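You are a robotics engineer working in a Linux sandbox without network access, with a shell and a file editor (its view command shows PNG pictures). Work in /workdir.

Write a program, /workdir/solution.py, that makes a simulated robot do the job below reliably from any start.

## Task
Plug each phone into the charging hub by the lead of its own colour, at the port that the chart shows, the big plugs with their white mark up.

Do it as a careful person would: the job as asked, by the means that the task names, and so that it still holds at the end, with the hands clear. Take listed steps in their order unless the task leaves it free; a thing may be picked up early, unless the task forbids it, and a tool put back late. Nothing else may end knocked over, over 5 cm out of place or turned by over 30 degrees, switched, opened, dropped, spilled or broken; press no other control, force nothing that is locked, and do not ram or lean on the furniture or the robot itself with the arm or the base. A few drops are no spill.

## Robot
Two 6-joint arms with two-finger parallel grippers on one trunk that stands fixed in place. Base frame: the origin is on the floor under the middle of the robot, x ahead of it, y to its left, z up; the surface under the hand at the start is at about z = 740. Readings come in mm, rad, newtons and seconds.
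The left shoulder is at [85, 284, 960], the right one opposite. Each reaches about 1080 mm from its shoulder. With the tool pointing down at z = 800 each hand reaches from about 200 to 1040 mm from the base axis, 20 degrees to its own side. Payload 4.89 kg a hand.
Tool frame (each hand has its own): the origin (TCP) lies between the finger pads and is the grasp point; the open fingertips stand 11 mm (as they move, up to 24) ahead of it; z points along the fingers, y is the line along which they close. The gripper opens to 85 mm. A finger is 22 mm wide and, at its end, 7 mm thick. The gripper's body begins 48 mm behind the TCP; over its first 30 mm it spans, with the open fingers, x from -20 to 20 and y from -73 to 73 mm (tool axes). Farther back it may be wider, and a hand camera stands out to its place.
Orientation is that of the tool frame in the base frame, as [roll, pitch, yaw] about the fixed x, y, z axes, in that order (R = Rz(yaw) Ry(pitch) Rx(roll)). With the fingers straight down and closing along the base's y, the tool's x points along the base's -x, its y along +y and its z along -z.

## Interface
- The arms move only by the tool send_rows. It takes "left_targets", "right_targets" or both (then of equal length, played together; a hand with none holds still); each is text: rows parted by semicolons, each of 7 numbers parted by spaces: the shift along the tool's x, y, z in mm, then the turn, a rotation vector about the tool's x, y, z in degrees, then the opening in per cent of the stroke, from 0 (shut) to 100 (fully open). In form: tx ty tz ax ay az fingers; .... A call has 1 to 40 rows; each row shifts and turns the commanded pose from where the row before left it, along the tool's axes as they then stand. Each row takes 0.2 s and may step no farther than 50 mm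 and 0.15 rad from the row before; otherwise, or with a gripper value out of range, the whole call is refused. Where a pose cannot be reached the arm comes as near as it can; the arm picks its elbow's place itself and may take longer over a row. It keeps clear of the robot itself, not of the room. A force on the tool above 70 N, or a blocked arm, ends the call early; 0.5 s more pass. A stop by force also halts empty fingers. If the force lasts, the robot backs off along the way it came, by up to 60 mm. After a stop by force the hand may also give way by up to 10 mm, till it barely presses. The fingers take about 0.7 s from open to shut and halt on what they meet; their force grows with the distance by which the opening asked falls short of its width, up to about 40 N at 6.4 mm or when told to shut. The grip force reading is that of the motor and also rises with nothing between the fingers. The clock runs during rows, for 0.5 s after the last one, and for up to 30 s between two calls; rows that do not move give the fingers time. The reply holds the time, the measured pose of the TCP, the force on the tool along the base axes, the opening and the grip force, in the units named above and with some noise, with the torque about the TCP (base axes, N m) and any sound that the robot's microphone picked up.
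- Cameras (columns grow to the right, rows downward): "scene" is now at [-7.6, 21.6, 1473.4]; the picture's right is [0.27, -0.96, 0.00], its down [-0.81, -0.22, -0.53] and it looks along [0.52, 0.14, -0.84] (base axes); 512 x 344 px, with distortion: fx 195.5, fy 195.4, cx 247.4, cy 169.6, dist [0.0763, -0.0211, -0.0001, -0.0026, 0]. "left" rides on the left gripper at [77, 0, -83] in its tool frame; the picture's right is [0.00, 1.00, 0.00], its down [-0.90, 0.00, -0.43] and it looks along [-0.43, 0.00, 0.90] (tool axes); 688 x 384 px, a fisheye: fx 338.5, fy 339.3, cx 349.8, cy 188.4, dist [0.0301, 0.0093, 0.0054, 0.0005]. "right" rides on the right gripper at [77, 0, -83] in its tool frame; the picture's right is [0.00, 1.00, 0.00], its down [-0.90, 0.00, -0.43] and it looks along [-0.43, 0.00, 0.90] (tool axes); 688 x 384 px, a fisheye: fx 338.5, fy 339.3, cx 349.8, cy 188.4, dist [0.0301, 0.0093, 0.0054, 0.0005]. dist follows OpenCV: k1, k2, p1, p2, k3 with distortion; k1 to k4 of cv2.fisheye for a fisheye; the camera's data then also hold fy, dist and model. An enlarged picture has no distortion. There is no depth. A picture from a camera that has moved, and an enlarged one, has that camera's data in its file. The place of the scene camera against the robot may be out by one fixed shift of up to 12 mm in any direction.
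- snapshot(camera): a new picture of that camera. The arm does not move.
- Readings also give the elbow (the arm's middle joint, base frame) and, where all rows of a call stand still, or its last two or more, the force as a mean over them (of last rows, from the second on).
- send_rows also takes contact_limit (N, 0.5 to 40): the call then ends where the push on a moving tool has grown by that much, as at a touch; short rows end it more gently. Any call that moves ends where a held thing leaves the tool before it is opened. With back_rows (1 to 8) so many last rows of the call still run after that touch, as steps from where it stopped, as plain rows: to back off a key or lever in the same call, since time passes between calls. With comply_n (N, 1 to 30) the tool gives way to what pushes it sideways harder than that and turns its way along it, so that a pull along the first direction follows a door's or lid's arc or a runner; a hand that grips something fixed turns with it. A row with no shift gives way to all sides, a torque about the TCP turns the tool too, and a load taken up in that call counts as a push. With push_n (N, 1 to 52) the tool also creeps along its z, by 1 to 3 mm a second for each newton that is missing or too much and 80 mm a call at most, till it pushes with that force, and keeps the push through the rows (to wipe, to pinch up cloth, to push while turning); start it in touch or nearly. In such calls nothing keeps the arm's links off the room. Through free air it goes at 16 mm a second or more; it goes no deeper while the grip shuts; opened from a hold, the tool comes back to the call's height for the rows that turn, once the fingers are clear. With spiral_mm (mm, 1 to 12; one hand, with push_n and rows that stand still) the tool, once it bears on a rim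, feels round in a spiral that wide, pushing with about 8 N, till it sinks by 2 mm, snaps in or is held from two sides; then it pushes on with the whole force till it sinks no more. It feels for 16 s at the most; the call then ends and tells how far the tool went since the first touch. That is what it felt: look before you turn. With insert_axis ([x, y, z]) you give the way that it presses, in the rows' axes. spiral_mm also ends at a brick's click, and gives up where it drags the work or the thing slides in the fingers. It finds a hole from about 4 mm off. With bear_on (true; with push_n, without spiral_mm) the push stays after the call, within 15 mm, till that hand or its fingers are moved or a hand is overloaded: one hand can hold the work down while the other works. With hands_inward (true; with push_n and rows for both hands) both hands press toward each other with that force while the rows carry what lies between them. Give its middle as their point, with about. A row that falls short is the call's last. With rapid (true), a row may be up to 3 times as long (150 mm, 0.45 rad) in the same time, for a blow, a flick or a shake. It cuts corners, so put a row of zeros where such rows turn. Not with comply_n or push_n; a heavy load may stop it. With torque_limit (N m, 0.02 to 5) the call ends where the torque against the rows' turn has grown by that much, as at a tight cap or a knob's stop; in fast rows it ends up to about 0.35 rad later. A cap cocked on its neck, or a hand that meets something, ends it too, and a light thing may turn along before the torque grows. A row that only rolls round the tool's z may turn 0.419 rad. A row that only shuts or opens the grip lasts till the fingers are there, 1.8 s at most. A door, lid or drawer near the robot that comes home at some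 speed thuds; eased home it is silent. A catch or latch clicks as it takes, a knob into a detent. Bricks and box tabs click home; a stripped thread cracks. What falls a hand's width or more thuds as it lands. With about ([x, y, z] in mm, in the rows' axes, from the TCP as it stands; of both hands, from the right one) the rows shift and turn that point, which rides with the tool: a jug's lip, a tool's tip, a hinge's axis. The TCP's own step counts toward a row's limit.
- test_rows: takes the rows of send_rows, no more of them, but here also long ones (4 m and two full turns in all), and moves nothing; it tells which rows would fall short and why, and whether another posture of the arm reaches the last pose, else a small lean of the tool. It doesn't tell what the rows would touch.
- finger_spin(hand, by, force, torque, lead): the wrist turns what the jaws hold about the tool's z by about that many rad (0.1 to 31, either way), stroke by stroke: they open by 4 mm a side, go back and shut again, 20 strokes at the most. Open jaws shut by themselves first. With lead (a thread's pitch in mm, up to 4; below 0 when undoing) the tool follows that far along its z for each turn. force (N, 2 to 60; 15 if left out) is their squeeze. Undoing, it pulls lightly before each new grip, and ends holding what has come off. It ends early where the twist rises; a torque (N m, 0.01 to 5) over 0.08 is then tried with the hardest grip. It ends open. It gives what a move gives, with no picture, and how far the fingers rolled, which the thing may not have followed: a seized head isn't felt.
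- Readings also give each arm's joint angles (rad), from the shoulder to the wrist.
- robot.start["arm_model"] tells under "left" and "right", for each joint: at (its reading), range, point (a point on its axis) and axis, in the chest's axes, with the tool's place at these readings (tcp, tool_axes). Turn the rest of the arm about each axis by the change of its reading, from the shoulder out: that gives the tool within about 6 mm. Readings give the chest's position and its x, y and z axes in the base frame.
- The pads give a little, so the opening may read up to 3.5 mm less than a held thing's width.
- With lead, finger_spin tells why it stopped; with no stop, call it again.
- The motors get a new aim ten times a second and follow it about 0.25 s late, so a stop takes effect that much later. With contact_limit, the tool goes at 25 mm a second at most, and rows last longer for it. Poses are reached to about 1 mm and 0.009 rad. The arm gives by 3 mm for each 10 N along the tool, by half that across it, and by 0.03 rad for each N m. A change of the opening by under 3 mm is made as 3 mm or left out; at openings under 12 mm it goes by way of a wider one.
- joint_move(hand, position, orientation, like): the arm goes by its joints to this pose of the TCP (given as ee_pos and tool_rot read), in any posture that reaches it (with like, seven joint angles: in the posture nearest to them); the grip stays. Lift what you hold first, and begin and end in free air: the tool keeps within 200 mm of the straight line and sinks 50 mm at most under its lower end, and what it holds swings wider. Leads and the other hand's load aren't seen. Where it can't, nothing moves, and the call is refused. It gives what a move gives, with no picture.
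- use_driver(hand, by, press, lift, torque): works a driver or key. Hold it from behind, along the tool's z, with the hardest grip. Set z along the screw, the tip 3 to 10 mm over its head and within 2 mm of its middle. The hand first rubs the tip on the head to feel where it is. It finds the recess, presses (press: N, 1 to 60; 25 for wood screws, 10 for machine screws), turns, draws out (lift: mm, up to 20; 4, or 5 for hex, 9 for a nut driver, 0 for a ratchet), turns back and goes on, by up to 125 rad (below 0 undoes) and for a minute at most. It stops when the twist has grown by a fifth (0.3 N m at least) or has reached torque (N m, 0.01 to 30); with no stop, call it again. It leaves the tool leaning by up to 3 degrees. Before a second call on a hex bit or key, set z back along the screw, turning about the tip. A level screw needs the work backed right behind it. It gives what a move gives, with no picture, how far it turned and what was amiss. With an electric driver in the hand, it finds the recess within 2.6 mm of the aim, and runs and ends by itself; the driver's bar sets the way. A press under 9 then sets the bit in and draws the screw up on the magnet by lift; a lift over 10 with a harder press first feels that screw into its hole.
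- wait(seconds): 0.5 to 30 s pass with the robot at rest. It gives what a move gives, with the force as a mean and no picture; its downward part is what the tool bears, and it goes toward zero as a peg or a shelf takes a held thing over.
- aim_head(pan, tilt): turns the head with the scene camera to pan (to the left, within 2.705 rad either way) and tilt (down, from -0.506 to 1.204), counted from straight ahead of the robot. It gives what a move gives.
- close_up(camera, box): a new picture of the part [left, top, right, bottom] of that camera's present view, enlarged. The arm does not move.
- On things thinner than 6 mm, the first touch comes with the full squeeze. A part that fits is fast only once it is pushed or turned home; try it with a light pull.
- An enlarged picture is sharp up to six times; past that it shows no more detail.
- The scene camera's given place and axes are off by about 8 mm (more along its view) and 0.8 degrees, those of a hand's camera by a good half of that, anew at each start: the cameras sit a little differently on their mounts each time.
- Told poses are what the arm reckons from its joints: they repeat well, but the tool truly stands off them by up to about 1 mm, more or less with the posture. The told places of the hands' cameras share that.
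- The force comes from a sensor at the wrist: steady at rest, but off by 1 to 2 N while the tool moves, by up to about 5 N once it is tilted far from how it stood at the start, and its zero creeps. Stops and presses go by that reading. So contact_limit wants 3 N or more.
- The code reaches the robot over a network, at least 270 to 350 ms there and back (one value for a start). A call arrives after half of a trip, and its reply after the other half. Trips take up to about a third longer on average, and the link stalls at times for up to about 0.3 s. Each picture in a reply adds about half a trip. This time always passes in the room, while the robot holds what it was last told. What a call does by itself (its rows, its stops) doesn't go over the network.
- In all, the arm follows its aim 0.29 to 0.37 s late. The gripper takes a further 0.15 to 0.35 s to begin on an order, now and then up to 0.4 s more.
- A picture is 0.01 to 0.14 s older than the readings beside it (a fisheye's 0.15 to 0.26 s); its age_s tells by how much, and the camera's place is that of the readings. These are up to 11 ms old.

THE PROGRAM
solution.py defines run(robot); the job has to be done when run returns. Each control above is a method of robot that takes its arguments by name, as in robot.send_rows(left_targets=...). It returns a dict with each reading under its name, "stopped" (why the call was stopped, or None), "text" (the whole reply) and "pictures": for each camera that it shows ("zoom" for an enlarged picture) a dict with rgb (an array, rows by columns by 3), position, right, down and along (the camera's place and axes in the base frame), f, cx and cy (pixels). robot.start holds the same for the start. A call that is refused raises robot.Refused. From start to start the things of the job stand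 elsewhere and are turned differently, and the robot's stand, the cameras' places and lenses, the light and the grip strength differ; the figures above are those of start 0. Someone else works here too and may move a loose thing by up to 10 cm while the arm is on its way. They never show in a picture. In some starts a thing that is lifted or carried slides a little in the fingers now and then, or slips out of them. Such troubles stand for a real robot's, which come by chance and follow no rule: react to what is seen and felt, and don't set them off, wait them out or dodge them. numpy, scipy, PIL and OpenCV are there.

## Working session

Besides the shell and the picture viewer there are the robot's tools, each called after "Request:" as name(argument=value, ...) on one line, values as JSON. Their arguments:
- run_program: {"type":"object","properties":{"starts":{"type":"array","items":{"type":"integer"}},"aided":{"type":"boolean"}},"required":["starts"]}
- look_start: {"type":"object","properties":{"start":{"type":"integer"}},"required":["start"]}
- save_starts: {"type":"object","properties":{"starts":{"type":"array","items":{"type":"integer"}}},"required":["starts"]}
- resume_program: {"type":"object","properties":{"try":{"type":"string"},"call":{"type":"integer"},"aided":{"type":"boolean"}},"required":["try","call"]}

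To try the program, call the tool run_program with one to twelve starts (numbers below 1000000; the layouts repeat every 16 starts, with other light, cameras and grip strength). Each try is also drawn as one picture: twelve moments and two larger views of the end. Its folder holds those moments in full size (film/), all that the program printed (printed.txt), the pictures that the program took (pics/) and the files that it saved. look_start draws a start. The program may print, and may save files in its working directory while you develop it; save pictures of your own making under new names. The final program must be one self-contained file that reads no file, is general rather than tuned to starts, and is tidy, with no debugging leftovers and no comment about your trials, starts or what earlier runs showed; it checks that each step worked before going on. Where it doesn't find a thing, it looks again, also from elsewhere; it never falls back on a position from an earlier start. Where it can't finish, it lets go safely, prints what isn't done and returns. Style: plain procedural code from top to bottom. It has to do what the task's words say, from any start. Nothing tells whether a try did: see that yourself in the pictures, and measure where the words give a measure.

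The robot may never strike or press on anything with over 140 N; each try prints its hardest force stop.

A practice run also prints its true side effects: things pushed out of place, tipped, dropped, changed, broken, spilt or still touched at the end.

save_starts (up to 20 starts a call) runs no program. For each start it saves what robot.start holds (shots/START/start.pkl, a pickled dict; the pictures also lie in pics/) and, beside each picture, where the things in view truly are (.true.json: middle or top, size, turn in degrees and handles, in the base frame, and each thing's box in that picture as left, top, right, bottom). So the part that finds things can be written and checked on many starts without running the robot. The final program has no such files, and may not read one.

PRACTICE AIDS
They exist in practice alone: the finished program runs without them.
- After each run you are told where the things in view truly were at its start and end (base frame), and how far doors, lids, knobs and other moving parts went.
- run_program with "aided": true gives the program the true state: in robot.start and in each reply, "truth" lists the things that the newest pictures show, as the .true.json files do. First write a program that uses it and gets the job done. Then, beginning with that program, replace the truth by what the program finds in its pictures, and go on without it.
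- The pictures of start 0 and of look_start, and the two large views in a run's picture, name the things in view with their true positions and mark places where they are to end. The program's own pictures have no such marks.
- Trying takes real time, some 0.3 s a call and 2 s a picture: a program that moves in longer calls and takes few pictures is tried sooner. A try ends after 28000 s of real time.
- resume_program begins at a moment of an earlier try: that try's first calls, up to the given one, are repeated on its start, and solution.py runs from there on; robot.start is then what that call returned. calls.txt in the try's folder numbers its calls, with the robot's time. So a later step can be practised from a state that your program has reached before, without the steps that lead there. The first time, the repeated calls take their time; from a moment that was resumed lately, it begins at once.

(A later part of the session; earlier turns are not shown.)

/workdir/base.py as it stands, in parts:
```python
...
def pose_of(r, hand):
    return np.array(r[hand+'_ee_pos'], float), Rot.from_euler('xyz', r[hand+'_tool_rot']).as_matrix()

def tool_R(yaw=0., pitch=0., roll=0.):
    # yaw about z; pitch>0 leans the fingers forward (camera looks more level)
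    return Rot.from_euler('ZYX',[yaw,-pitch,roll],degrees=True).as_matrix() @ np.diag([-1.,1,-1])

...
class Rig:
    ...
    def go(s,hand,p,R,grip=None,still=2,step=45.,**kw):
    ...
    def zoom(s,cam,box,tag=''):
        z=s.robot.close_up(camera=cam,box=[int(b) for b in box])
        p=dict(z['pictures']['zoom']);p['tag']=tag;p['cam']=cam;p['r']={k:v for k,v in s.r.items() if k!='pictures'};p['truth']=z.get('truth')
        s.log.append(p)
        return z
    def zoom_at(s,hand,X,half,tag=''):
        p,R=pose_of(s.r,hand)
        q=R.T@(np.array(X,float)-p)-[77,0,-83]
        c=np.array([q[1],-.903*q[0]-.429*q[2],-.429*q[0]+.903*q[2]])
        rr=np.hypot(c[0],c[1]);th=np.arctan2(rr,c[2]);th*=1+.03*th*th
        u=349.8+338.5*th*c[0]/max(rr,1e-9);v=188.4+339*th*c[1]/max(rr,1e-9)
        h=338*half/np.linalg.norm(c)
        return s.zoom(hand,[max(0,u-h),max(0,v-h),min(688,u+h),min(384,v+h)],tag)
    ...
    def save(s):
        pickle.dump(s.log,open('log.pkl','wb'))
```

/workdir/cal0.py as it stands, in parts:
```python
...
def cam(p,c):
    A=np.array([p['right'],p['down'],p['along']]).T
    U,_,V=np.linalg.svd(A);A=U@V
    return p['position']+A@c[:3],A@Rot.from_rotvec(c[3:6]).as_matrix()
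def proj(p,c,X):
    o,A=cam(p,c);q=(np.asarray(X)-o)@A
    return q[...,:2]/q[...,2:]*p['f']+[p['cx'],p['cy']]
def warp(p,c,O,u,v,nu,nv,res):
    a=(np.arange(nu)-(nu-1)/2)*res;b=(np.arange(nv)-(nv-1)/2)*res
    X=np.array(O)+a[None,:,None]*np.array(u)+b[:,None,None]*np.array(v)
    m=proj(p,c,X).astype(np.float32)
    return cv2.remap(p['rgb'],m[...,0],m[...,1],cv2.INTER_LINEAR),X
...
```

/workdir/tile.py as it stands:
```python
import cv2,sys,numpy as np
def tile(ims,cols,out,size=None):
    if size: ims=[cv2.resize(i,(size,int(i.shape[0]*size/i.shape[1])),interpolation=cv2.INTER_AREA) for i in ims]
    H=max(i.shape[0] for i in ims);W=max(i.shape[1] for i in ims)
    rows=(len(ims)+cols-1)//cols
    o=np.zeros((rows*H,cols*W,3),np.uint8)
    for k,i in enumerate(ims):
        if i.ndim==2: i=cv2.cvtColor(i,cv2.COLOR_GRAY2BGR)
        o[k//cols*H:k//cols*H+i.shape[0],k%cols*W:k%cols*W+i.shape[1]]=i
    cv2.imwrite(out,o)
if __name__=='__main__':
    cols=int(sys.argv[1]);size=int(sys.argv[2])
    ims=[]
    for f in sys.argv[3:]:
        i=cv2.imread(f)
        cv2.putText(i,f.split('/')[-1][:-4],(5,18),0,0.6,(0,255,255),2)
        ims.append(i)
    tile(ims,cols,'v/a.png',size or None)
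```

View /workdir/v/a.png

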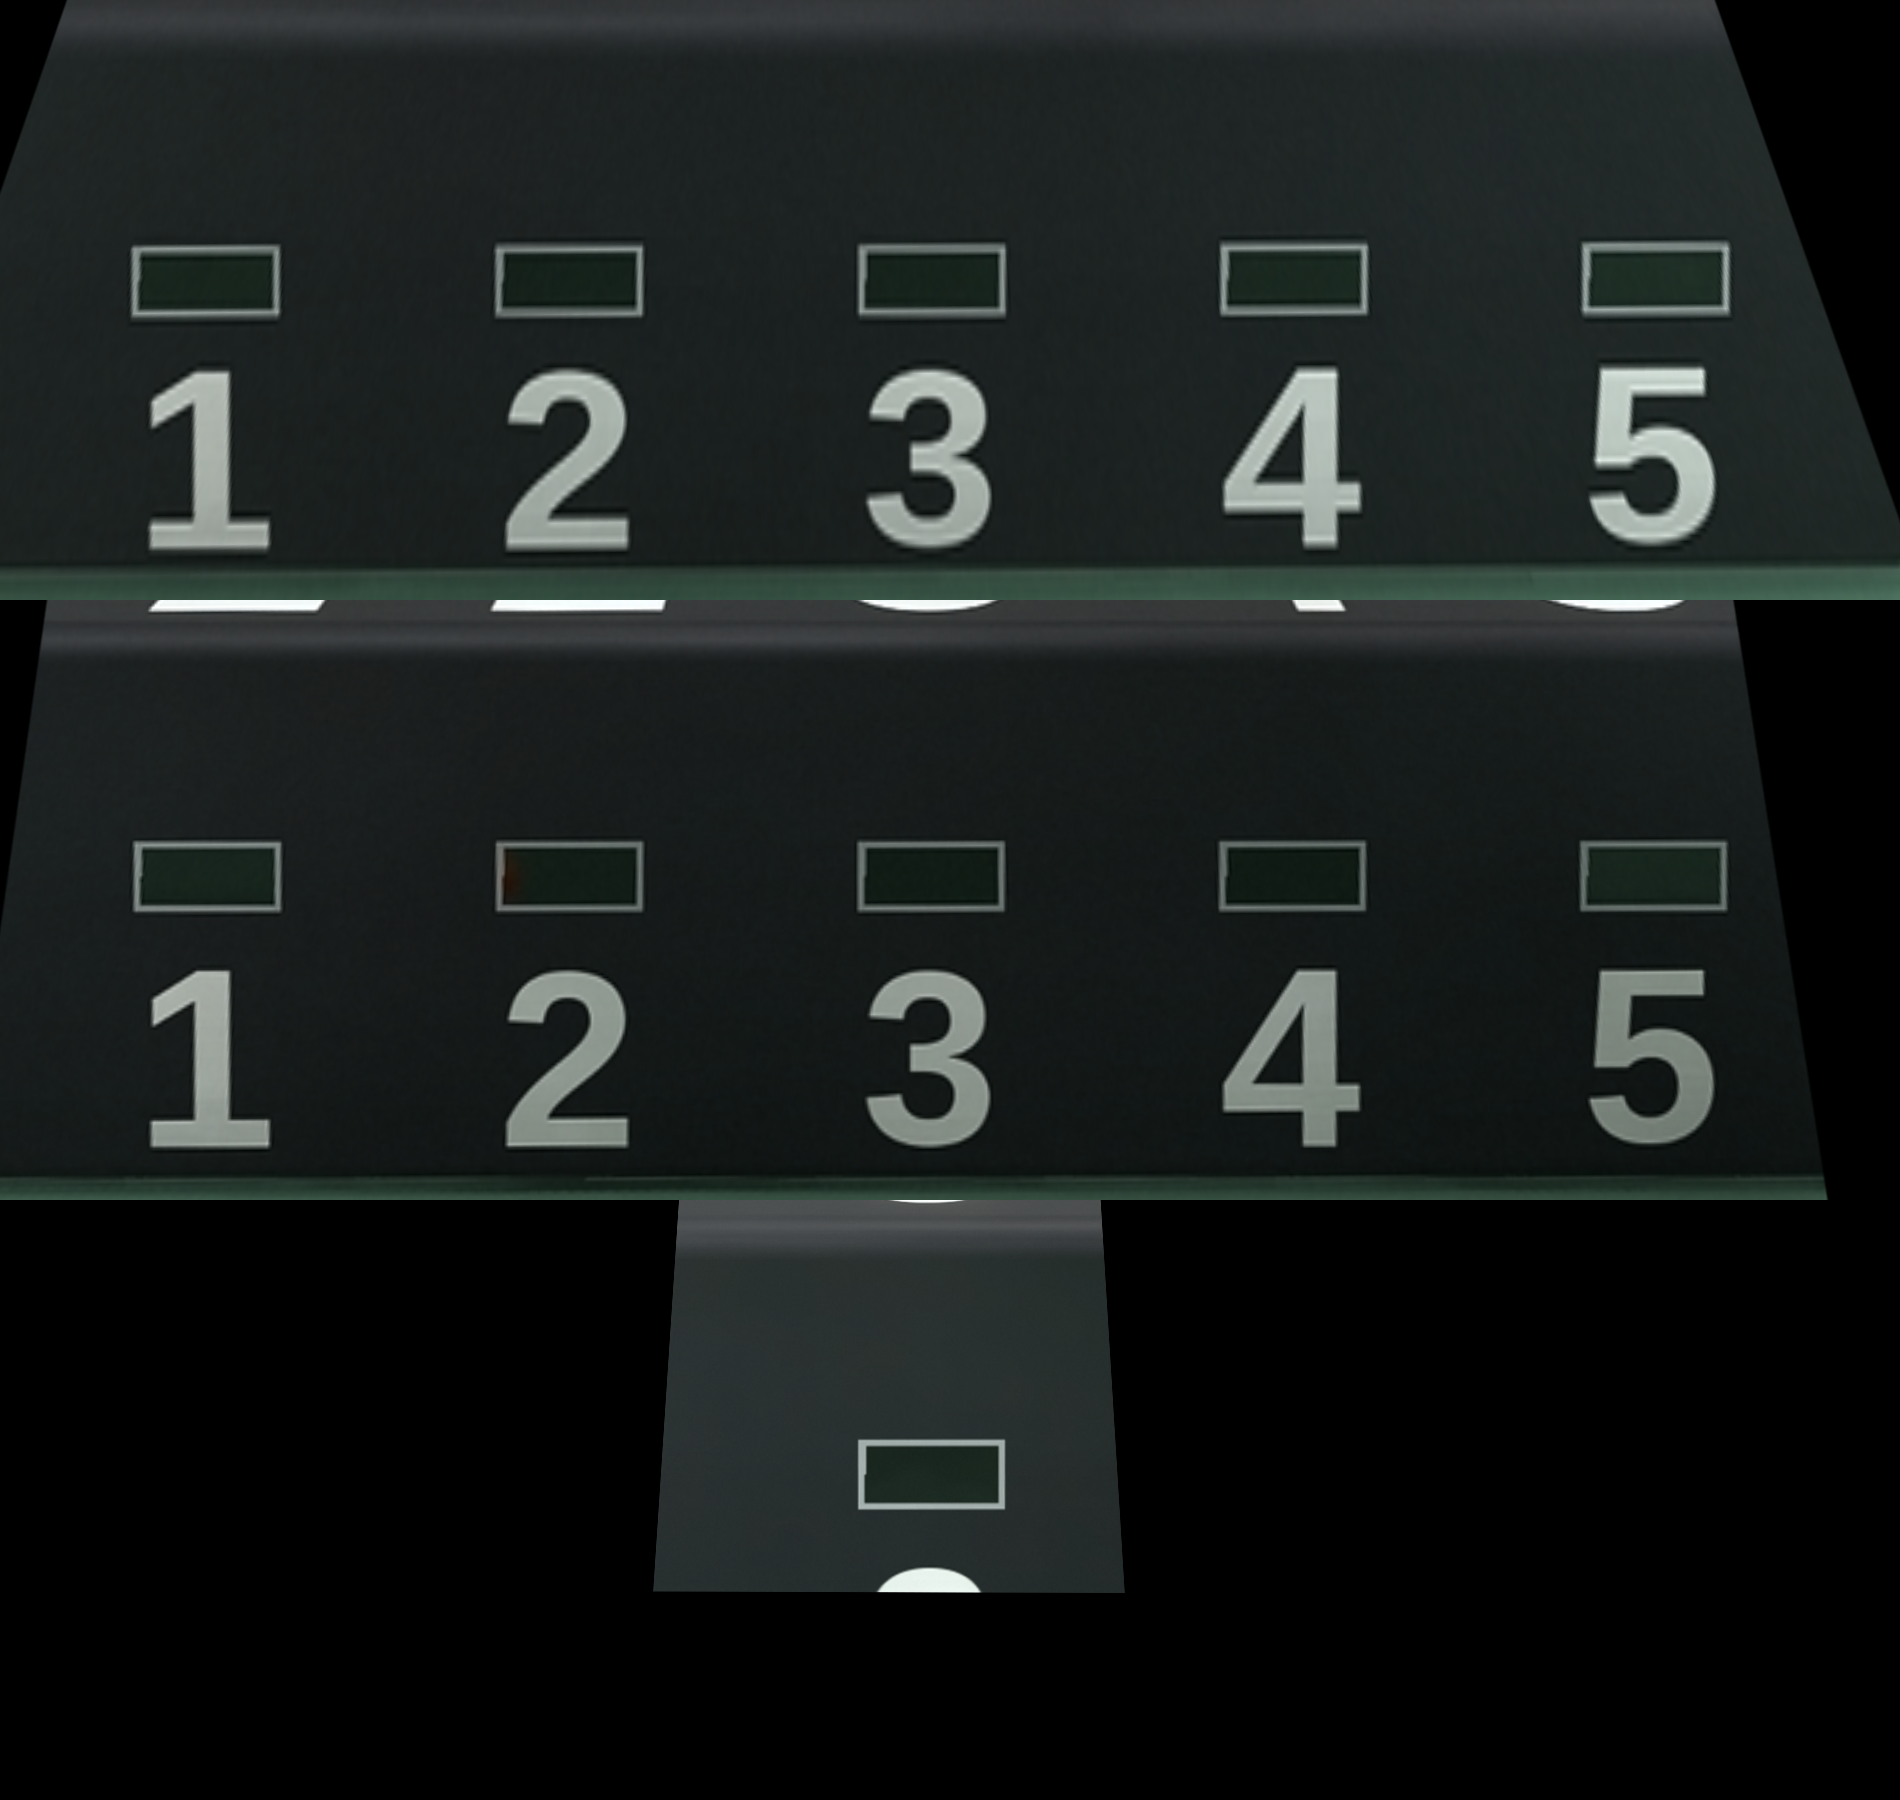

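```bash
cd /workdir; cat base.py > solution.py; cat >> solution.py <<'E'
def run(robot):
    g=Rig(robot)
    h='left'
    def sc(): g.zoom('scene',[180,110,340,230],'scene')
    g.go(h,[600,380,800],tool_R(0,0))
    for op in (0,18,35,50):
        g.go(h,[600,380,772],tool_R(0,0),grip=op,still=6)
        g.go(h,[600,380,750],tool_R(0,0),still=0,contact_limit=4,step=1.5)
        r=robot.wait(seconds=0.5);g.r=r;print('  touch',op,r['left_ee_pos'],r['left_mean force'],r['left_width'])
    g.go(h,[600,380,800],tool_R(0,0),grip=38)
    g.go(h,[494,409,800],tool_R(29,0))
    g.zoom_at(h,[494,409,744],30)
    g.go(h,[494,409,765],tool_R(29,0),step=15)
    g.zoom_at(h,[494,409,744],30)
    g.go(h,[494,409,765],tool_R(29,0),grip=0,still=7)
    g.zoom_at(h,[494,409,744],30)
    g.go(h,[494,409,850],tool_R(29,0),step=20)
    g.zoom_at(h,[494,409,829],30)
    sc()
    g.go(h,[540,290,850],tool_R(15,0),step=20)
    sc()
    g.go(h,[560,172,850],tool_R(0,0),step=20)
    sc()
    g.go(h,[600,172,790.5],tool_R(0,0),step=20)
    sc()
    z=g.zoom_at(h,[612,172,770],30)
    print([t for t in z['truth'] if 'blue' in t['name']] if isinstance(z['truth'],list) else z['truth'])
    for x in (606,609,612,615,618,621,624):
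        g.go(h,[x,172,790.5],tool_R(0,0),step=2,contact_limit=30)
    g.zoom_at(h,[622,172,770],30)
    p,R=pose_of(g.r,h)
    g.go(h,p,R,grip=35,still=6)
    g.go(h,p+[0,0,80],R)
    g.zoom_at(h,[622,172,770],30)
    g.zoom(h,[100,0,588,384])
    g.save()
E
```

```text
(no output)
```

Request:
run_program(starts=[0], aided=true)

```text
start 0: the program ran to its end; ended at 73 s after 42 calls; force stops 0; side effects: none; picture: runs/004_start0/film.png
truly, at the start (base frame, mm): red lead middle [412.0, 190.0, 744.0]; big red plug middle [515.0, 245.0, 745.0], turned -83.0 degrees; small red plug middle [528.0, 160.0, 745.0], turned -84.0 degrees; yellow lead middle [488.0, -110.0, 742.0]; big yellow plug middle [607.0, -95.0, 744.0], turned -105.0 degrees; small yellow plug middle [583.0, -182.0, 744.0], turned -105.0 degrees; blue lead middle [418.0, 316.0, 742.0]; big blue plug middle [494.0, 409.0, 744.0], turned -61.0 degrees; small blue plug middle [537.0, 330.0, 744.0], turned -61.0 degrees; orange lead middle [467.0, 189.0, 743.0]; big orange plug middle [584.0, 163.0, 744.0], turned -126.0 degrees; small orange plug middle [530.0, 89.0, 744.0], turned -123.0 degrees; purple lead middle [355.0, -21.0, 742.0]; big purple plug middle [442.0, 60.0, 744.0], turned -69.0 degrees; small purple plug middle [474.0, -24.0, 744.0], turned -69.0 degrees
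truly, at the end (base frame, mm): red lead middle [412.0, 190.0, 744.0]; big red plug middle [515.0, 245.0, 745.0], turned -83.0 degrees; small red plug middle [528.0, 160.0, 745.0], turned -84.0 degrees; yellow lead middle [488.0, -110.0, 742.0]; big yellow plug middle [607.0, -95.0, 744.0], turned -105.0 degrees; small yellow plug middle [583.0, -182.0, 744.0], turned -105.0 degrees; blue lead middle [480.0, 226.0, 767.0]; big blue plug middle [617.0, 172.0, 771.0], turned -90.0 degrees; small blue plug middle [546.0, 312.0, 746.0], turned 115.0 degrees; orange lead middle [466.0, 189.0, 743.0]; big orange plug middle [584.0, 163.0, 744.0], turned -126.0 degrees; small orange plug middle [530.0, 89.0, 744.0], turned -123.0 degrees; purple lead middle [355.0, -21.0, 742.0]; big purple plug middle [442.0, 60.0, 744.0], turned -69.0 degrees; small purple plug middle [474.0, -24.0, 744.0], turned -69.0 degrees
1.22 34.1
go left [494 409 765] -> [494.2, 408.8, 764.7] [3.14, 0.0, -2.637] F [-1.13, -0.86, -0.27] M [0.12, -0.14, 0.01] w 16.8 40.1 None 2.32 37.3
go left [494 409 850] -> [493.8, 409.4, 850.1] [3.14, 0.0, -2.637] F [-0.84, -0.62, -0.48] M [0.09, -0.08, 0.01] w 16.8 39.8 None 4.68 40.3
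go left [540 290 850] -> [540.2, 290.8, 850.7] [-3.135, -0.004, -2.876] F [-0.53, -0.73, -0.6] M [0.06, -0.13, 0.02] w 16.8 39.6 None 5.1 44.2
go left [560 172 850] -> [560.4, 171.7, 849.8] [-3.14, 0.0, -3.14] F [-0.23, 0.08, -0.77] M [-0.06, -0.03, 0.0] w 16.8 39.8 None 5.81 47.5
go left [600.  172.  790.5] -> [600.1, 173.0, 790.0] [3.135, -0.002, -3.14] F [-0.21, -0.39, -1.15] M [0.03, -0.14, 0.02] w 16.8 39.7 None 4.72 50.2
[{'name': 'blue lead', 'centre': [471.0, 228.0, 768.0], 'corners': [[400.0, 225.0, 764.0], [405.0, 210.0, 788.0], [580.0, 173.0, 770.0], [529.0, 306.0, 747.0]], 'top_z': 805.0}, {'name': 'big blue plug', 'centre': [600.0, 173.0, 770.0], 'size': [17.0, 9.0, 44.0], 'yaw': -90.0, 'tilt': 90, 'foot_top_z': [765.0, 774.0]}, {'name': 'small blue plug', 'centre': [545.0, 314.0, 747.0], 'size': [13.0, 8.0, 40.0], 'yaw': 117.0, 'tilt': 90, 'foot_top_z': [740.0, 754.0]}]
go left [606.  172.  790.5] -> [606.0, 171.4, 791.2] [-3.14, 0.002, -3.14] F [-0.79, -0.7, -0.75] M [0.09, -0.14, 0.01] w 16.8 39.5 None 4.72 53.5
go left [609.  172.  790.5] -> [608.6, 172.1, 790.2] [-3.14, 0.0, 3.134] F [-2.69, -0.09, -0.14] M [-0.06, -0.07, 0.01] w 16.8 40.1 None 2.31 55.4
go left [612.  172.  790.5] -> [610.9, 171.7, 791.2] [-3.14, -0.005, -3.14] F [-6.98, -1.21, 2.0] M [0.06, 0.0, 0.0] w 16.8 39.5 None 2.51 57.2
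go left [615.  172.  790.5] -> [612.9, 172.2, 791.4] [3.14, -0.004, 3.142] F [-14.34, -0.96, 4.41] M [0.12, 0.05, 0.02] w 16.8 39.1 None 2.31 59.2
go left [618.  172.  790.5] -> [617.4, 171.7, 791.5] [3.138, -0.005, 3.142] F [-16.53, -0.76, 7.9] M [0.12, 0.09, 0.03] w 16.8 39.6 None 2.93 61.2
go left [621.  172.  790.5] -> [617.4, 171.8, 791.5] [3.14, -0.007, 3.142] F [-26.66, 0.84, 12.76] M [0.17, 0.33, 0.05] w 16.8 39.3 None 2.15 63.0
go left [624.  172.  790.5] -> [619.0, 171.8, 790.3] [3.14, -0.014, 3.14] F [-41.56, 0.86, 15.55] M [0.06, 0.64, 0.1] w 16.8 40.1 None 2.8 65.2
go left [619.  171.8 790.3] -> [618.9, 171.8, 790.4] [3.142, -0.014, 3.141] F [0.29, -0.45, -0.44] M [0.03, 0.06, 0.02] w 29.6 0.2 None 3.38 69.5
go left [619.  171.8 870.3] -> [629.5, 172.7, 867.4] [3.14, 0.021, -3.141] F [0.14, -0.27, -0.25] M [0.04, 0.13, 0.0] w 29.6 0.0 None 1.29 71.3
```

```bash
cd /workdir; head -22 runs/004_start0/printed.txt; f=(runs/004_start0/pics/*zoom.png); python3 tile.py 4 500 ${f[@]}
```

```text
go left [600 380 800] -> [599.9, 380.2, 799.9] [3.142, 0.0, -3.142] F [0.18, -0.14, -0.99] M [0.0, -0.05, 0.02] w 85.2 0.1 None 1.61 2.5
go left [600 380 772] -> [600.2, 380.1, 772.2] [-3.14, -0.002, -3.142] F [-0.14, -0.66, -0.82] M [0.15, -0.03, 0.02] w 0.0 23.4 None 2.37 4.9
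go left [600 380 750] -> [600.1, 380.3, 763.7] [3.142, -0.002, -3.142] F [-0.6, -0.7, -0.2] M [0.1, -0.11, 0.01] w 0.0 23.4 stopped in row 8 (left hand): the force on the tool changed by as much as was asked; the commanded pose now lies on the row's line, as far along as the tool got 1.83 7.4
  touch 0 [600.1, 380.3, 763.7] [-0.91, -0.47, -0.39] 0.0
go left [600 380 772] -> [600.0, 380.1, 771.9] [3.14, 0.005, -3.142] F [-0.2, -0.39, -0.88] M [0.0, 0.0, 0.0] w 14.8 0.0 None 1.4 11.2
go left [600 380 750] -> [600.4, 379.9, 764.0] [3.14, 0.005, -3.142] F [0.4, -0.6, -0.3] M [0.07, 0.06, 0.02] w 14.8 0.1 stopped in row 8 (left hand): the force on the tool changed by as much as was asked; the commanded pose now lies on the row's line, as far along as the tool got 1.44 13.6
  touch 18 [600.4, 379.9, 764.0] [0.34, -0.91, -0.92] 14.8
go left [600 380 772] -> [600.0, 379.9, 772.2] [-3.14, -0.003, -3.141] F [-0.04, -0.03, -0.72] M [0.03, 0.0, 0.01] w 30.0 0.0 None 1.31 17.4
go left [600 380 750] -> [599.8, 379.8, 763.3] [-3.141, -0.003, -3.141] F [0.1, -0.1, -0.9] M [0.03, -0.01, 0.01] w 30.0 0.1 stopped in row 8 (left hand): the force on the tool changed by as much as was asked; the commanded pose now lies on the row's line, as far along as the tool got 1.43 19.9
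  touch 35 [599.8, 379.8, 763.4] [0.0, -0.32, -1.2] 30.0
go left [600 380 772] -> [599.7, 380.1, 771.6] [-3.14, -0.003, -3.141] F [0.74, -0.09, -0.96] M [0.0, 0.13, 0.01] w 42.8 0.1 None 1.49 23.7
go left [600 380 750] -> [599.6, 379.6, 761.8] [-3.141, -0.003, -3.139] F [0.0, 0.5, -0.8] M [-0.06, 0.01, 0.03] w 42.8 0.1 stopped in row 9 (left hand): the force on the tool changed by as much as was asked; the commanded pose now lies on the row's line, as far along as the tool got 1.8 26.5
  touch 50 [599.7, 379.6, 761.8] [0.02, 0.61, -0.98] 42.8
go left [600 380 800] -> [599.7, 380.7, 800.4] [3.14, 0.005, -3.14] F [-0.82, -1.09, -1.0] M [0.21, -0.07, 0.03] w 32.0 0.0 None 1.06 29.4
go left [494 409 800] -> [493.9, 409.0, 800.4] [3.14, 0.003, -2.637] F [-0.4, -0.35, -0.96] M [0.1, 0.02, 0.01] w 32.0 0.1 None 1.29 31.6
go left [494 409 765] -> [494.2, 408.7, 764.6] [3.14, 0.0, -2.637] F [-0.77, -0.7, -0.5] M [0.11, -0.16, 0.01] w 32.0 0.1 None 1.22 34.1
go left [494 409 765] -> [494.2, 408.8, 764.7] [3.14, 0.0, -2.637] F [-1.13, -0.86, -0.27] M [0.12, -0.14, 0.01] w 16.8 40.1 None 2.32 37.3
go left [494 409 850] -> [493.8, 409.4, 850.1] [3.14, 0.0, -2.637] F [-0.84, -0.62, -0.48] M [0.09, -0.08, 0.01] w 16.8 39.8 None 4.68 40.3
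go left [540 290 850] -> [540.2, 290.8, 850.7] [-3.135, -0.004, -2.876] F [-0.53, -0.73, -0.6] M [0.06, -0.13, 0.02] w 16.8 39.6 None 5.1 44.2
go left [560 172 850] -> [560.4, 171.7, 849.8] [-3.14, 0.0, -3.14] F [-0.23, 0.08, -0.77] M [-0.06, -0.03, 0.0] w 16.8 39.8 None 5.81 47.5
go left [600.  172.  790.5] -> [600.1, 173.0, 790.0] [3.135, -0.002, -3.14] F [-0.21, -0.39, -1.15] M [0.03, -0.14, 0.02] w 16.8 39.7 None 4.72 50.2
[{'name': 'blue lead', 'centre': [471.0, 228.0, 768.0], 'corners': [[400.0, 225.0, 764.0], [405.0, 210.0, 788.0], [580.0, 173.0, 770.0], [529.0, 306.0, 747.0]], 'top_z': 805.0}, {'name': 'big blue plug', 'centre': [600.0, 173.0, 770.0], 'size': [17.0, 9.0, 44.0], 'yaw': -90.0, 'tilt': 90, 'foot_top_z': [765.0, 774.0]}, {'name': 'small blue plug', 'centre': [545.0, 314.0, 747.0], 'size': [13.0, 8.0, 40.0], 'yaw': 117.0, 'tilt': 90, 'foot_top_z': [740.0, 754.0]}]
```

View /workdir/v/a.png

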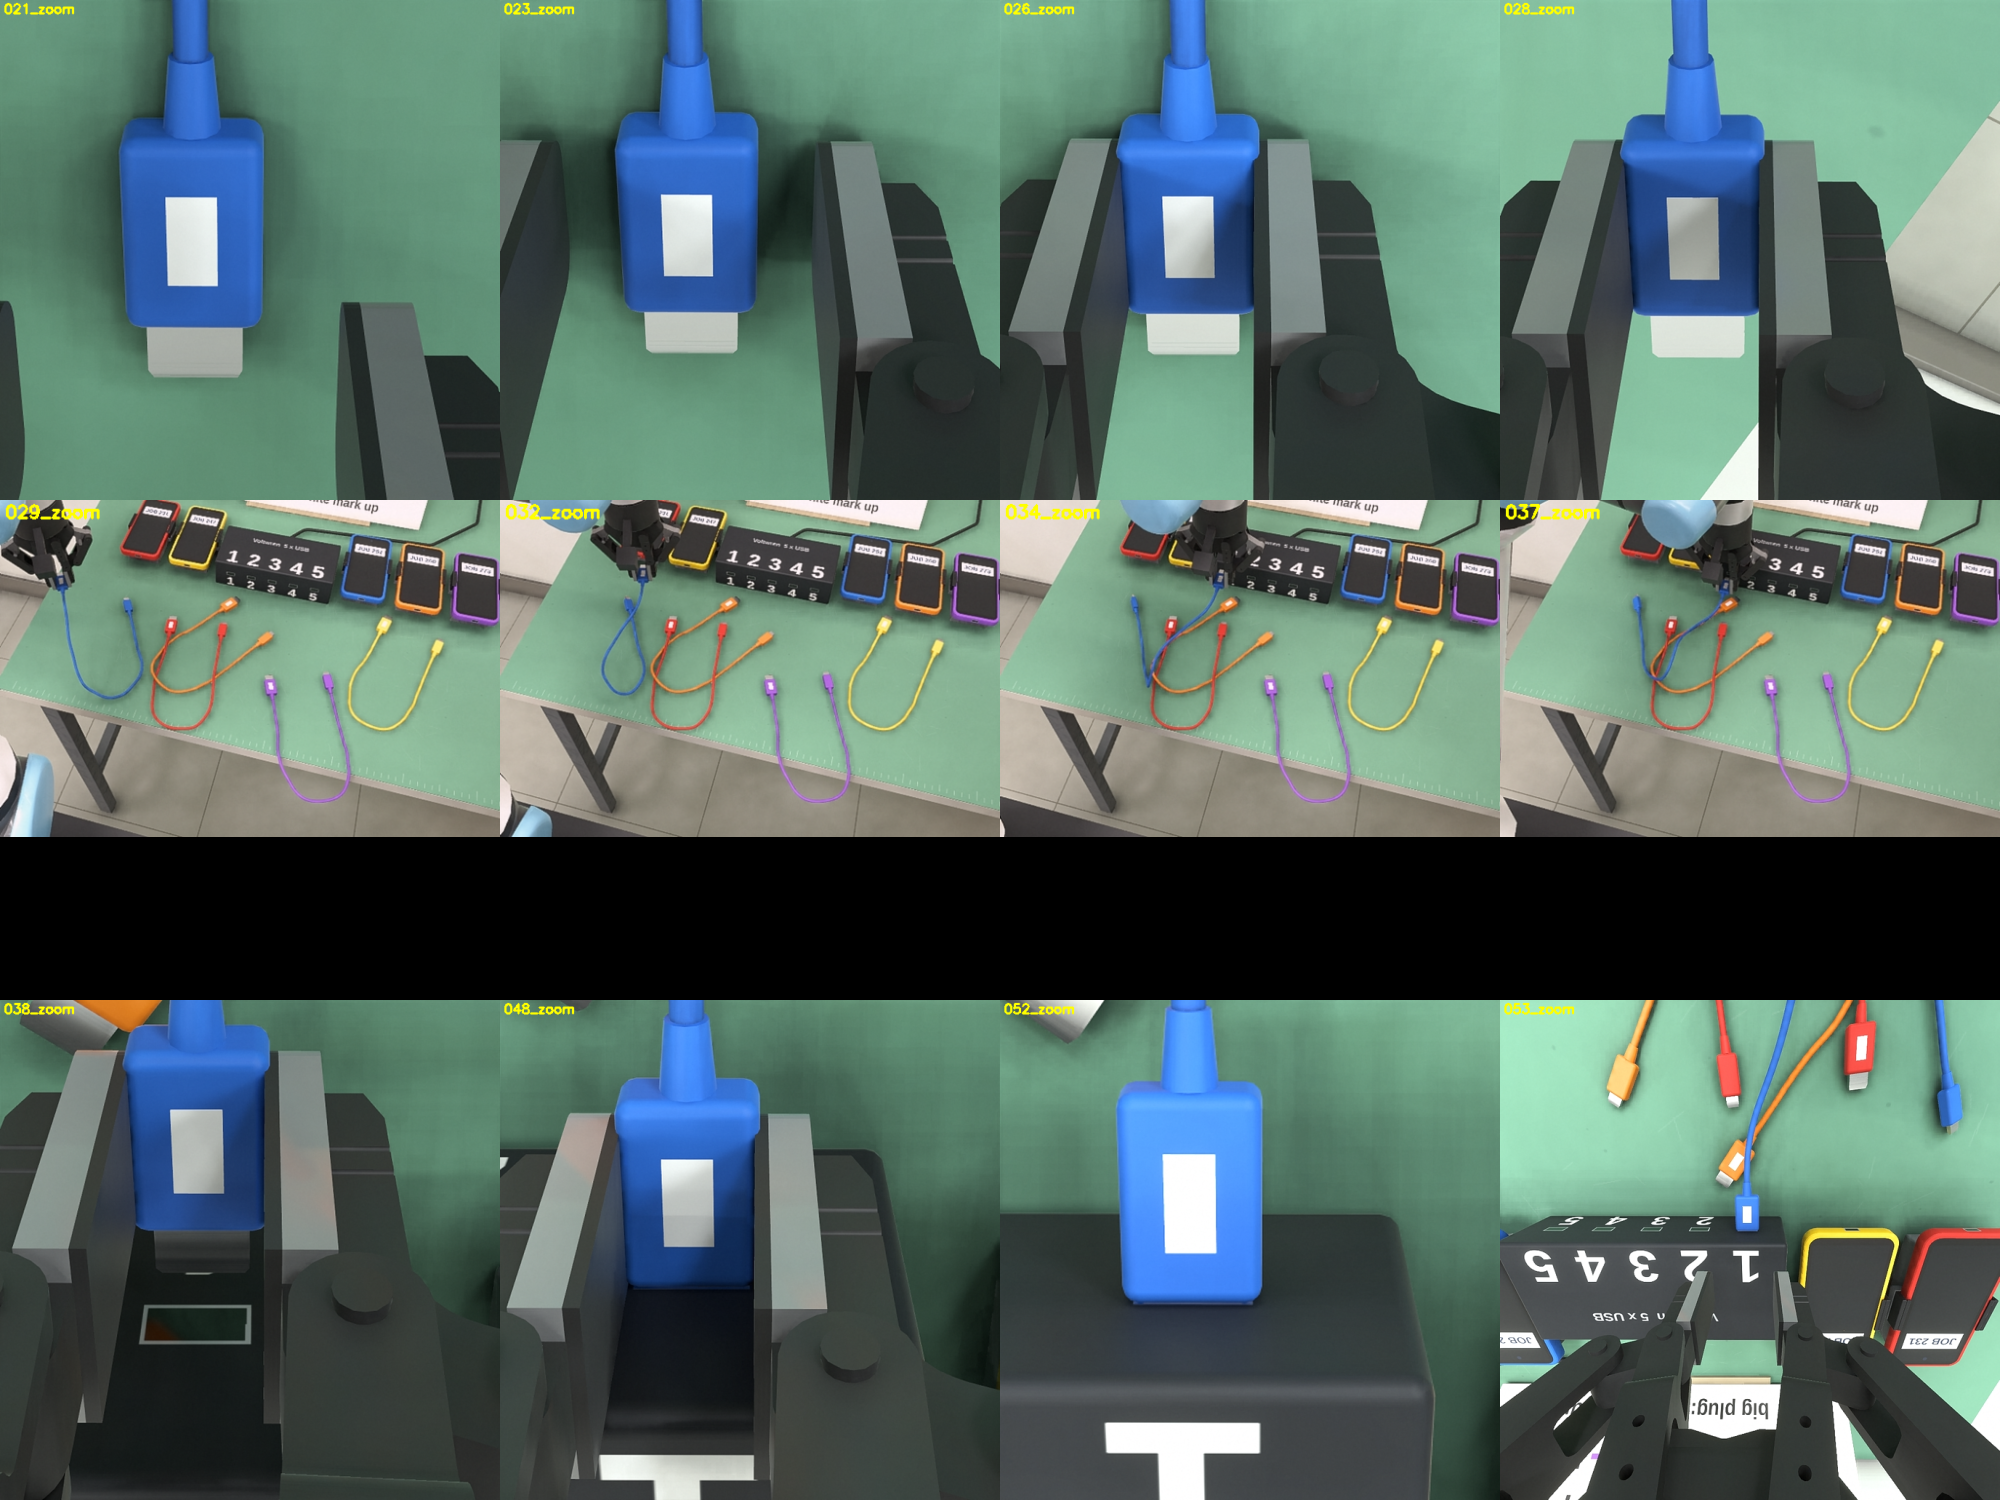

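View /workdir/runs/004_start0/film.png

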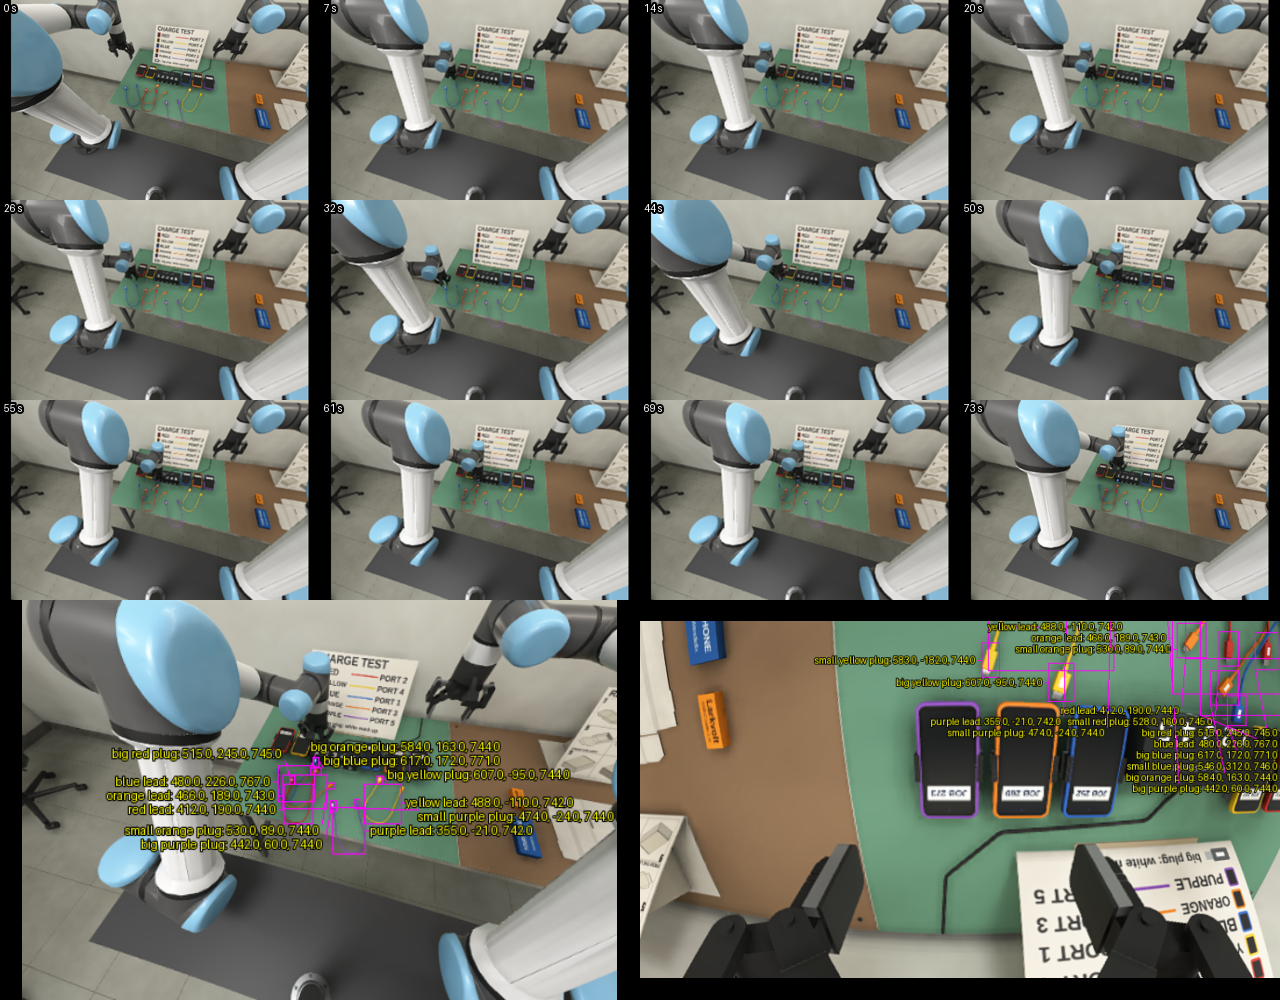

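```bash
cd /workdir; cat > m2.py <<'E'
from cal0 import *
c=np.load('c0.npy')
P=[p for p in L if p['tag']=='phone']
def tri(ps,uvs):
    s=least_squares(lambda X:np.concatenate([proj(p,c,X)-uv for p,uv in zip(ps,uvs)]),[640,228,770]);return s.x,s.fun
X,e=tri(P,[np.array(u)*688/500 for u in [(329.5,196),(355,219),(272.5,134.5)]]);print(X,e)
ims=[warp(p,c,X,[0,-1,0],[0,0,-1],900,200,0.04)[0] for p in P]
a=np.vstack(ims)
b=np.hstack([warp(p,c,[X[0]+60,X[1],X[2]+5.5],[0,-1,0],[-1,0,0],500,900,0.2)[0] for p in P])
B=[p for p in L if p['tag']=='big'];S=[p for p in L if p['tag']=='small']
o=np.zeros((1500,1500,3),np.uint8);o[:600,:900]=a;o[600:]=b
cv2.imwrite('v/a.png',o[:,:,::-1])
E
python3 m2.py
```

```text
[629.47  249.968 770.864] [-0.113  0.857 -0.198 -1.256  0.73  -0.049]
```

View /workdir/v/a.png

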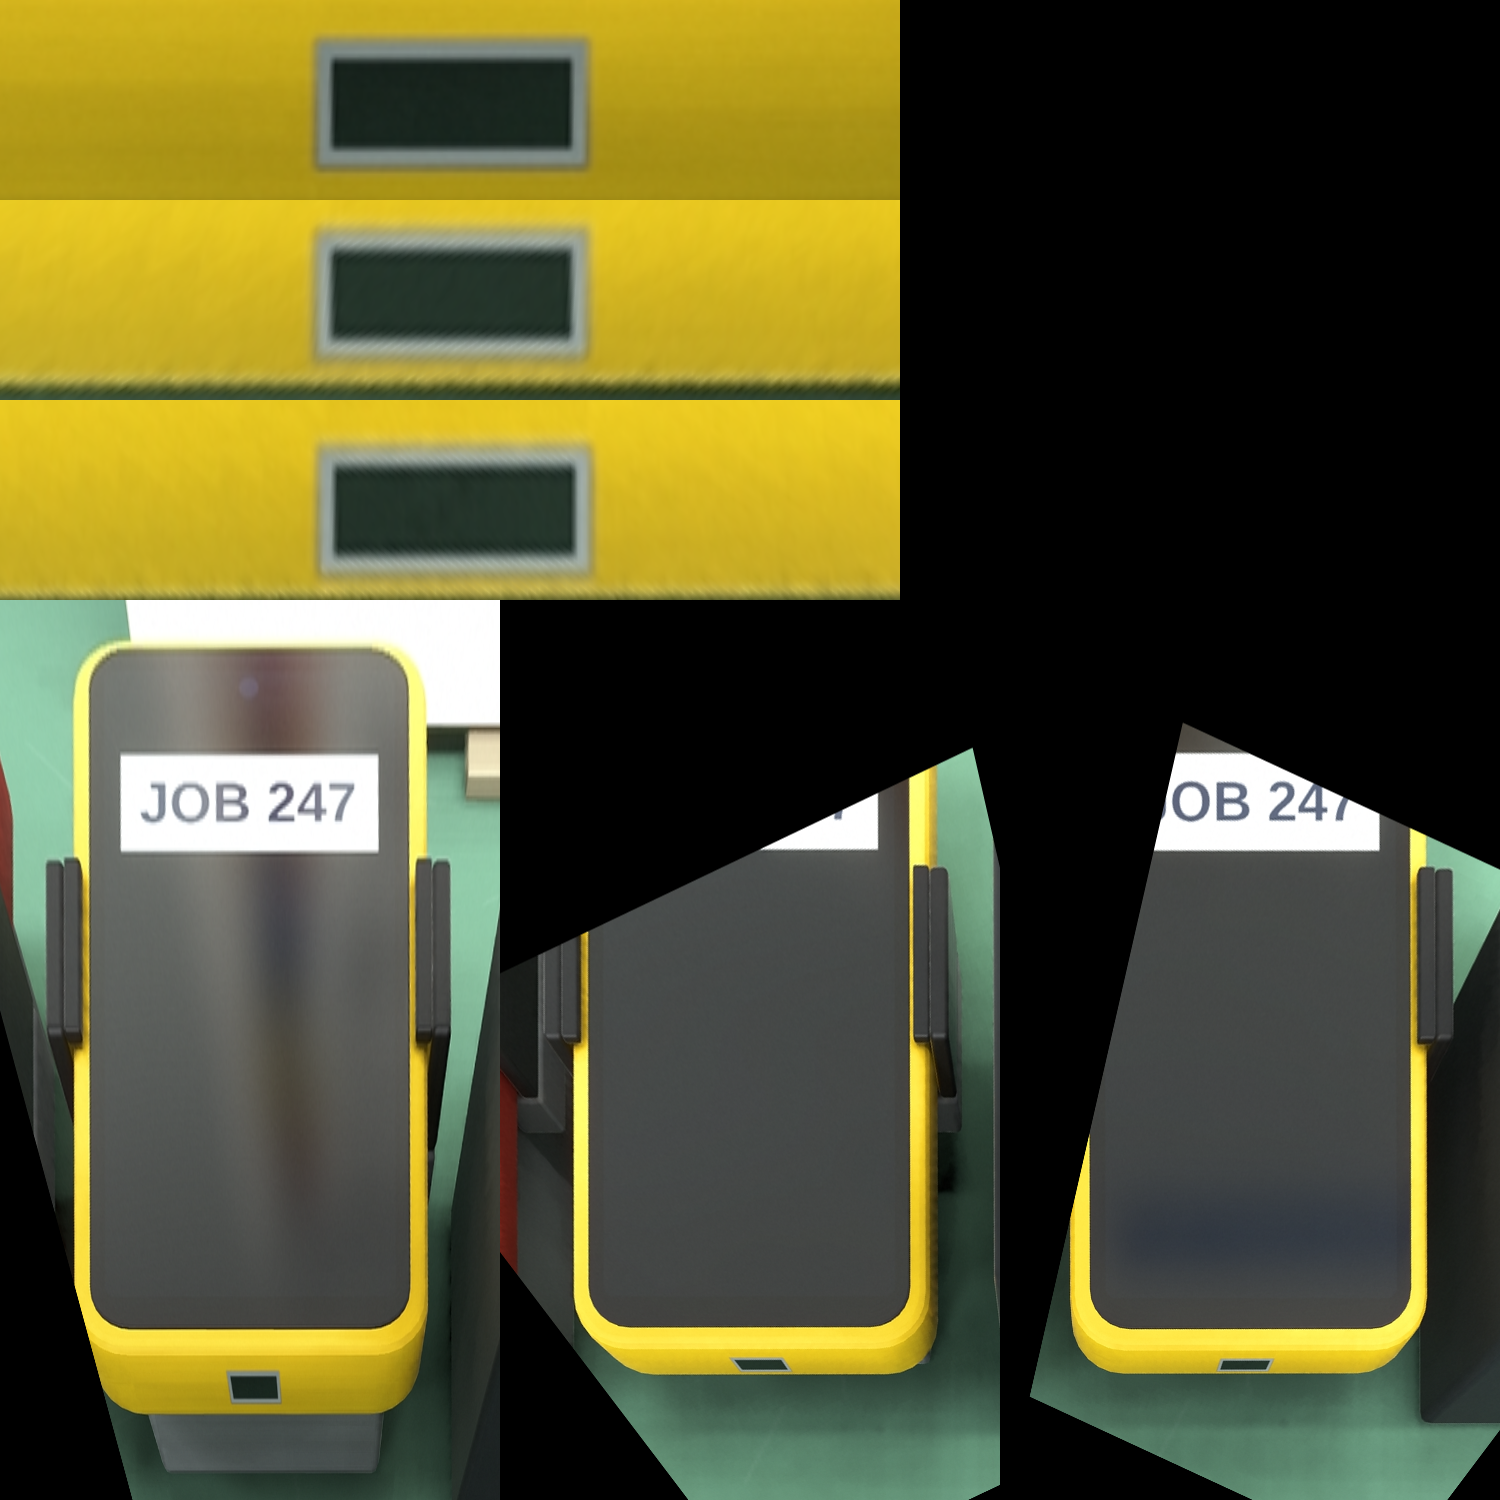

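```bash
cd /workdir; cat > m3.py <<'E'
from cal0 import *
c=np.load('c0.npy')
def sdf(q,d):
    a,b,h,r,l,r1,r2,rc=d
    e=np.abs(q)-[a-r,b-r,h-r]
    box=np.linalg.norm(np.maximum(e,0),axis=-1)+np.minimum(e.max(-1),0)-r
    s=-q[...,0]-a;rad=np.hypot(q[...,1],q[...,2])
    cone=np.maximum(rad-(r1+(r2-r1)*s/l),np.maximum(s-l,-s-1))
    cord=np.maximum(rad-rc,-s)
    return np.minimum(np.minimum(box,cone),cord)
for tag,X0,d0 in (('big',[494,409,744.5],[13,8.5,4.5,1.5,9,3.3,2.7,2]),('small',[538,330.5,744],[12,6.5,4,1.5,9,3.3,2.7,2])):
    O=[];D=[];K=[]
    for k,p in enumerate([p for p in L if p['tag']==tag]):
        im=p['rgb'].astype(float)
        s=(im[...,2]-im[...,1])/(im.sum(2)+1)
        up=cv2.resize(s,None,fx=2,fy=2)
        m=(up>0.065).astype(np.uint8)
        cs=max(cv2.findContours(m,cv2.RETR_EXTERNAL,cv2.CHAIN_APPROX_NONE)[0],key=len)[::12,0]/2-.25
        o,A=cam(p,c)
        d=np.c_[(cs-[p['cx'],p['cy']])/p['f'],np.ones(len(cs))]@A.T;d/=np.linalg.norm(d,axis=1)[:,None]
        t=((np.array(X0)-o)*d).sum(1)
        near=o+d*t[:,None]
        ok=np.linalg.norm(near-X0,axis=1)<25
        O.append(near[ok]);D.append(d[ok]);K+=[k]*ok.sum()
    O=np.vstack(O);D=np.vstack(D);K=np.array(K)
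    T=np.arange(-20,20,.25)
    def res(x):
        R=Rot.from_euler('ZYX',x[3:6],degrees=True).as_matrix()
        sh=np.vstack([np.zeros(3),x[14:].reshape(-1,3)])[K]
        q=((O+sh)[:,None]+T[None,:,None]*D[:,None]-x[:3])@R
        return np.r_[sdf(q,x[6:14]).min(1),x[14:]*.3]
    s=least_squares(res,np.r_[X0,29,0,0,d0,np.zeros(12)],loss='soft_l1',f_scale=.1)
    print(tag,s.x[:6],s.x[6:14],'\n',s.x[14:],np.std(s.fun))
    x=s.x;R=Rot.from_euler('ZYX',x[3:6],degrees=True).as_matrix()
    p=[p for p in L if p['tag']==tag][0]
    a=warp(p,c,x[:3]+R[:,2]*x[8],-R[:,1],-R[:,0],500,1000,.05)[0]
    b=warp(p,c,x[:3]+R[:,2]*(2.2 if tag=='big' else 1.3),-R[:,1],-R[:,0],500,1000,.05)[0]
    cv2.imwrite(f'v/{tag}.png',np.hstack([a,b])[:,:,::-1])
E
python3 m3.py; python3 tile.py 2 0 v/big.png v/small.png
```

```text
big [493.468 409.055 743.73   28.774   0.208   0.281] [13.016  8.517  4.625  2.167  9.03   3.433  2.605  2.006] 
 [-0.271  0.197  0.051 -0.394  0.167 -0.089 -0.389  0.352  0.246 -0.374  0.074  0.276] 0.10829687066293328
small [537.733 330.36  743.069  28.758   0.288   0.299] [12.02   6.507  4.151  2.166  9.046  3.426  2.598  1.999] 
 [ 0.042 -0.042  0.018 -0.069 -0.096 -0.276 -0.12   0.08   0.164 -0.257 -0.126  0.193] 0.11357878744376661
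```

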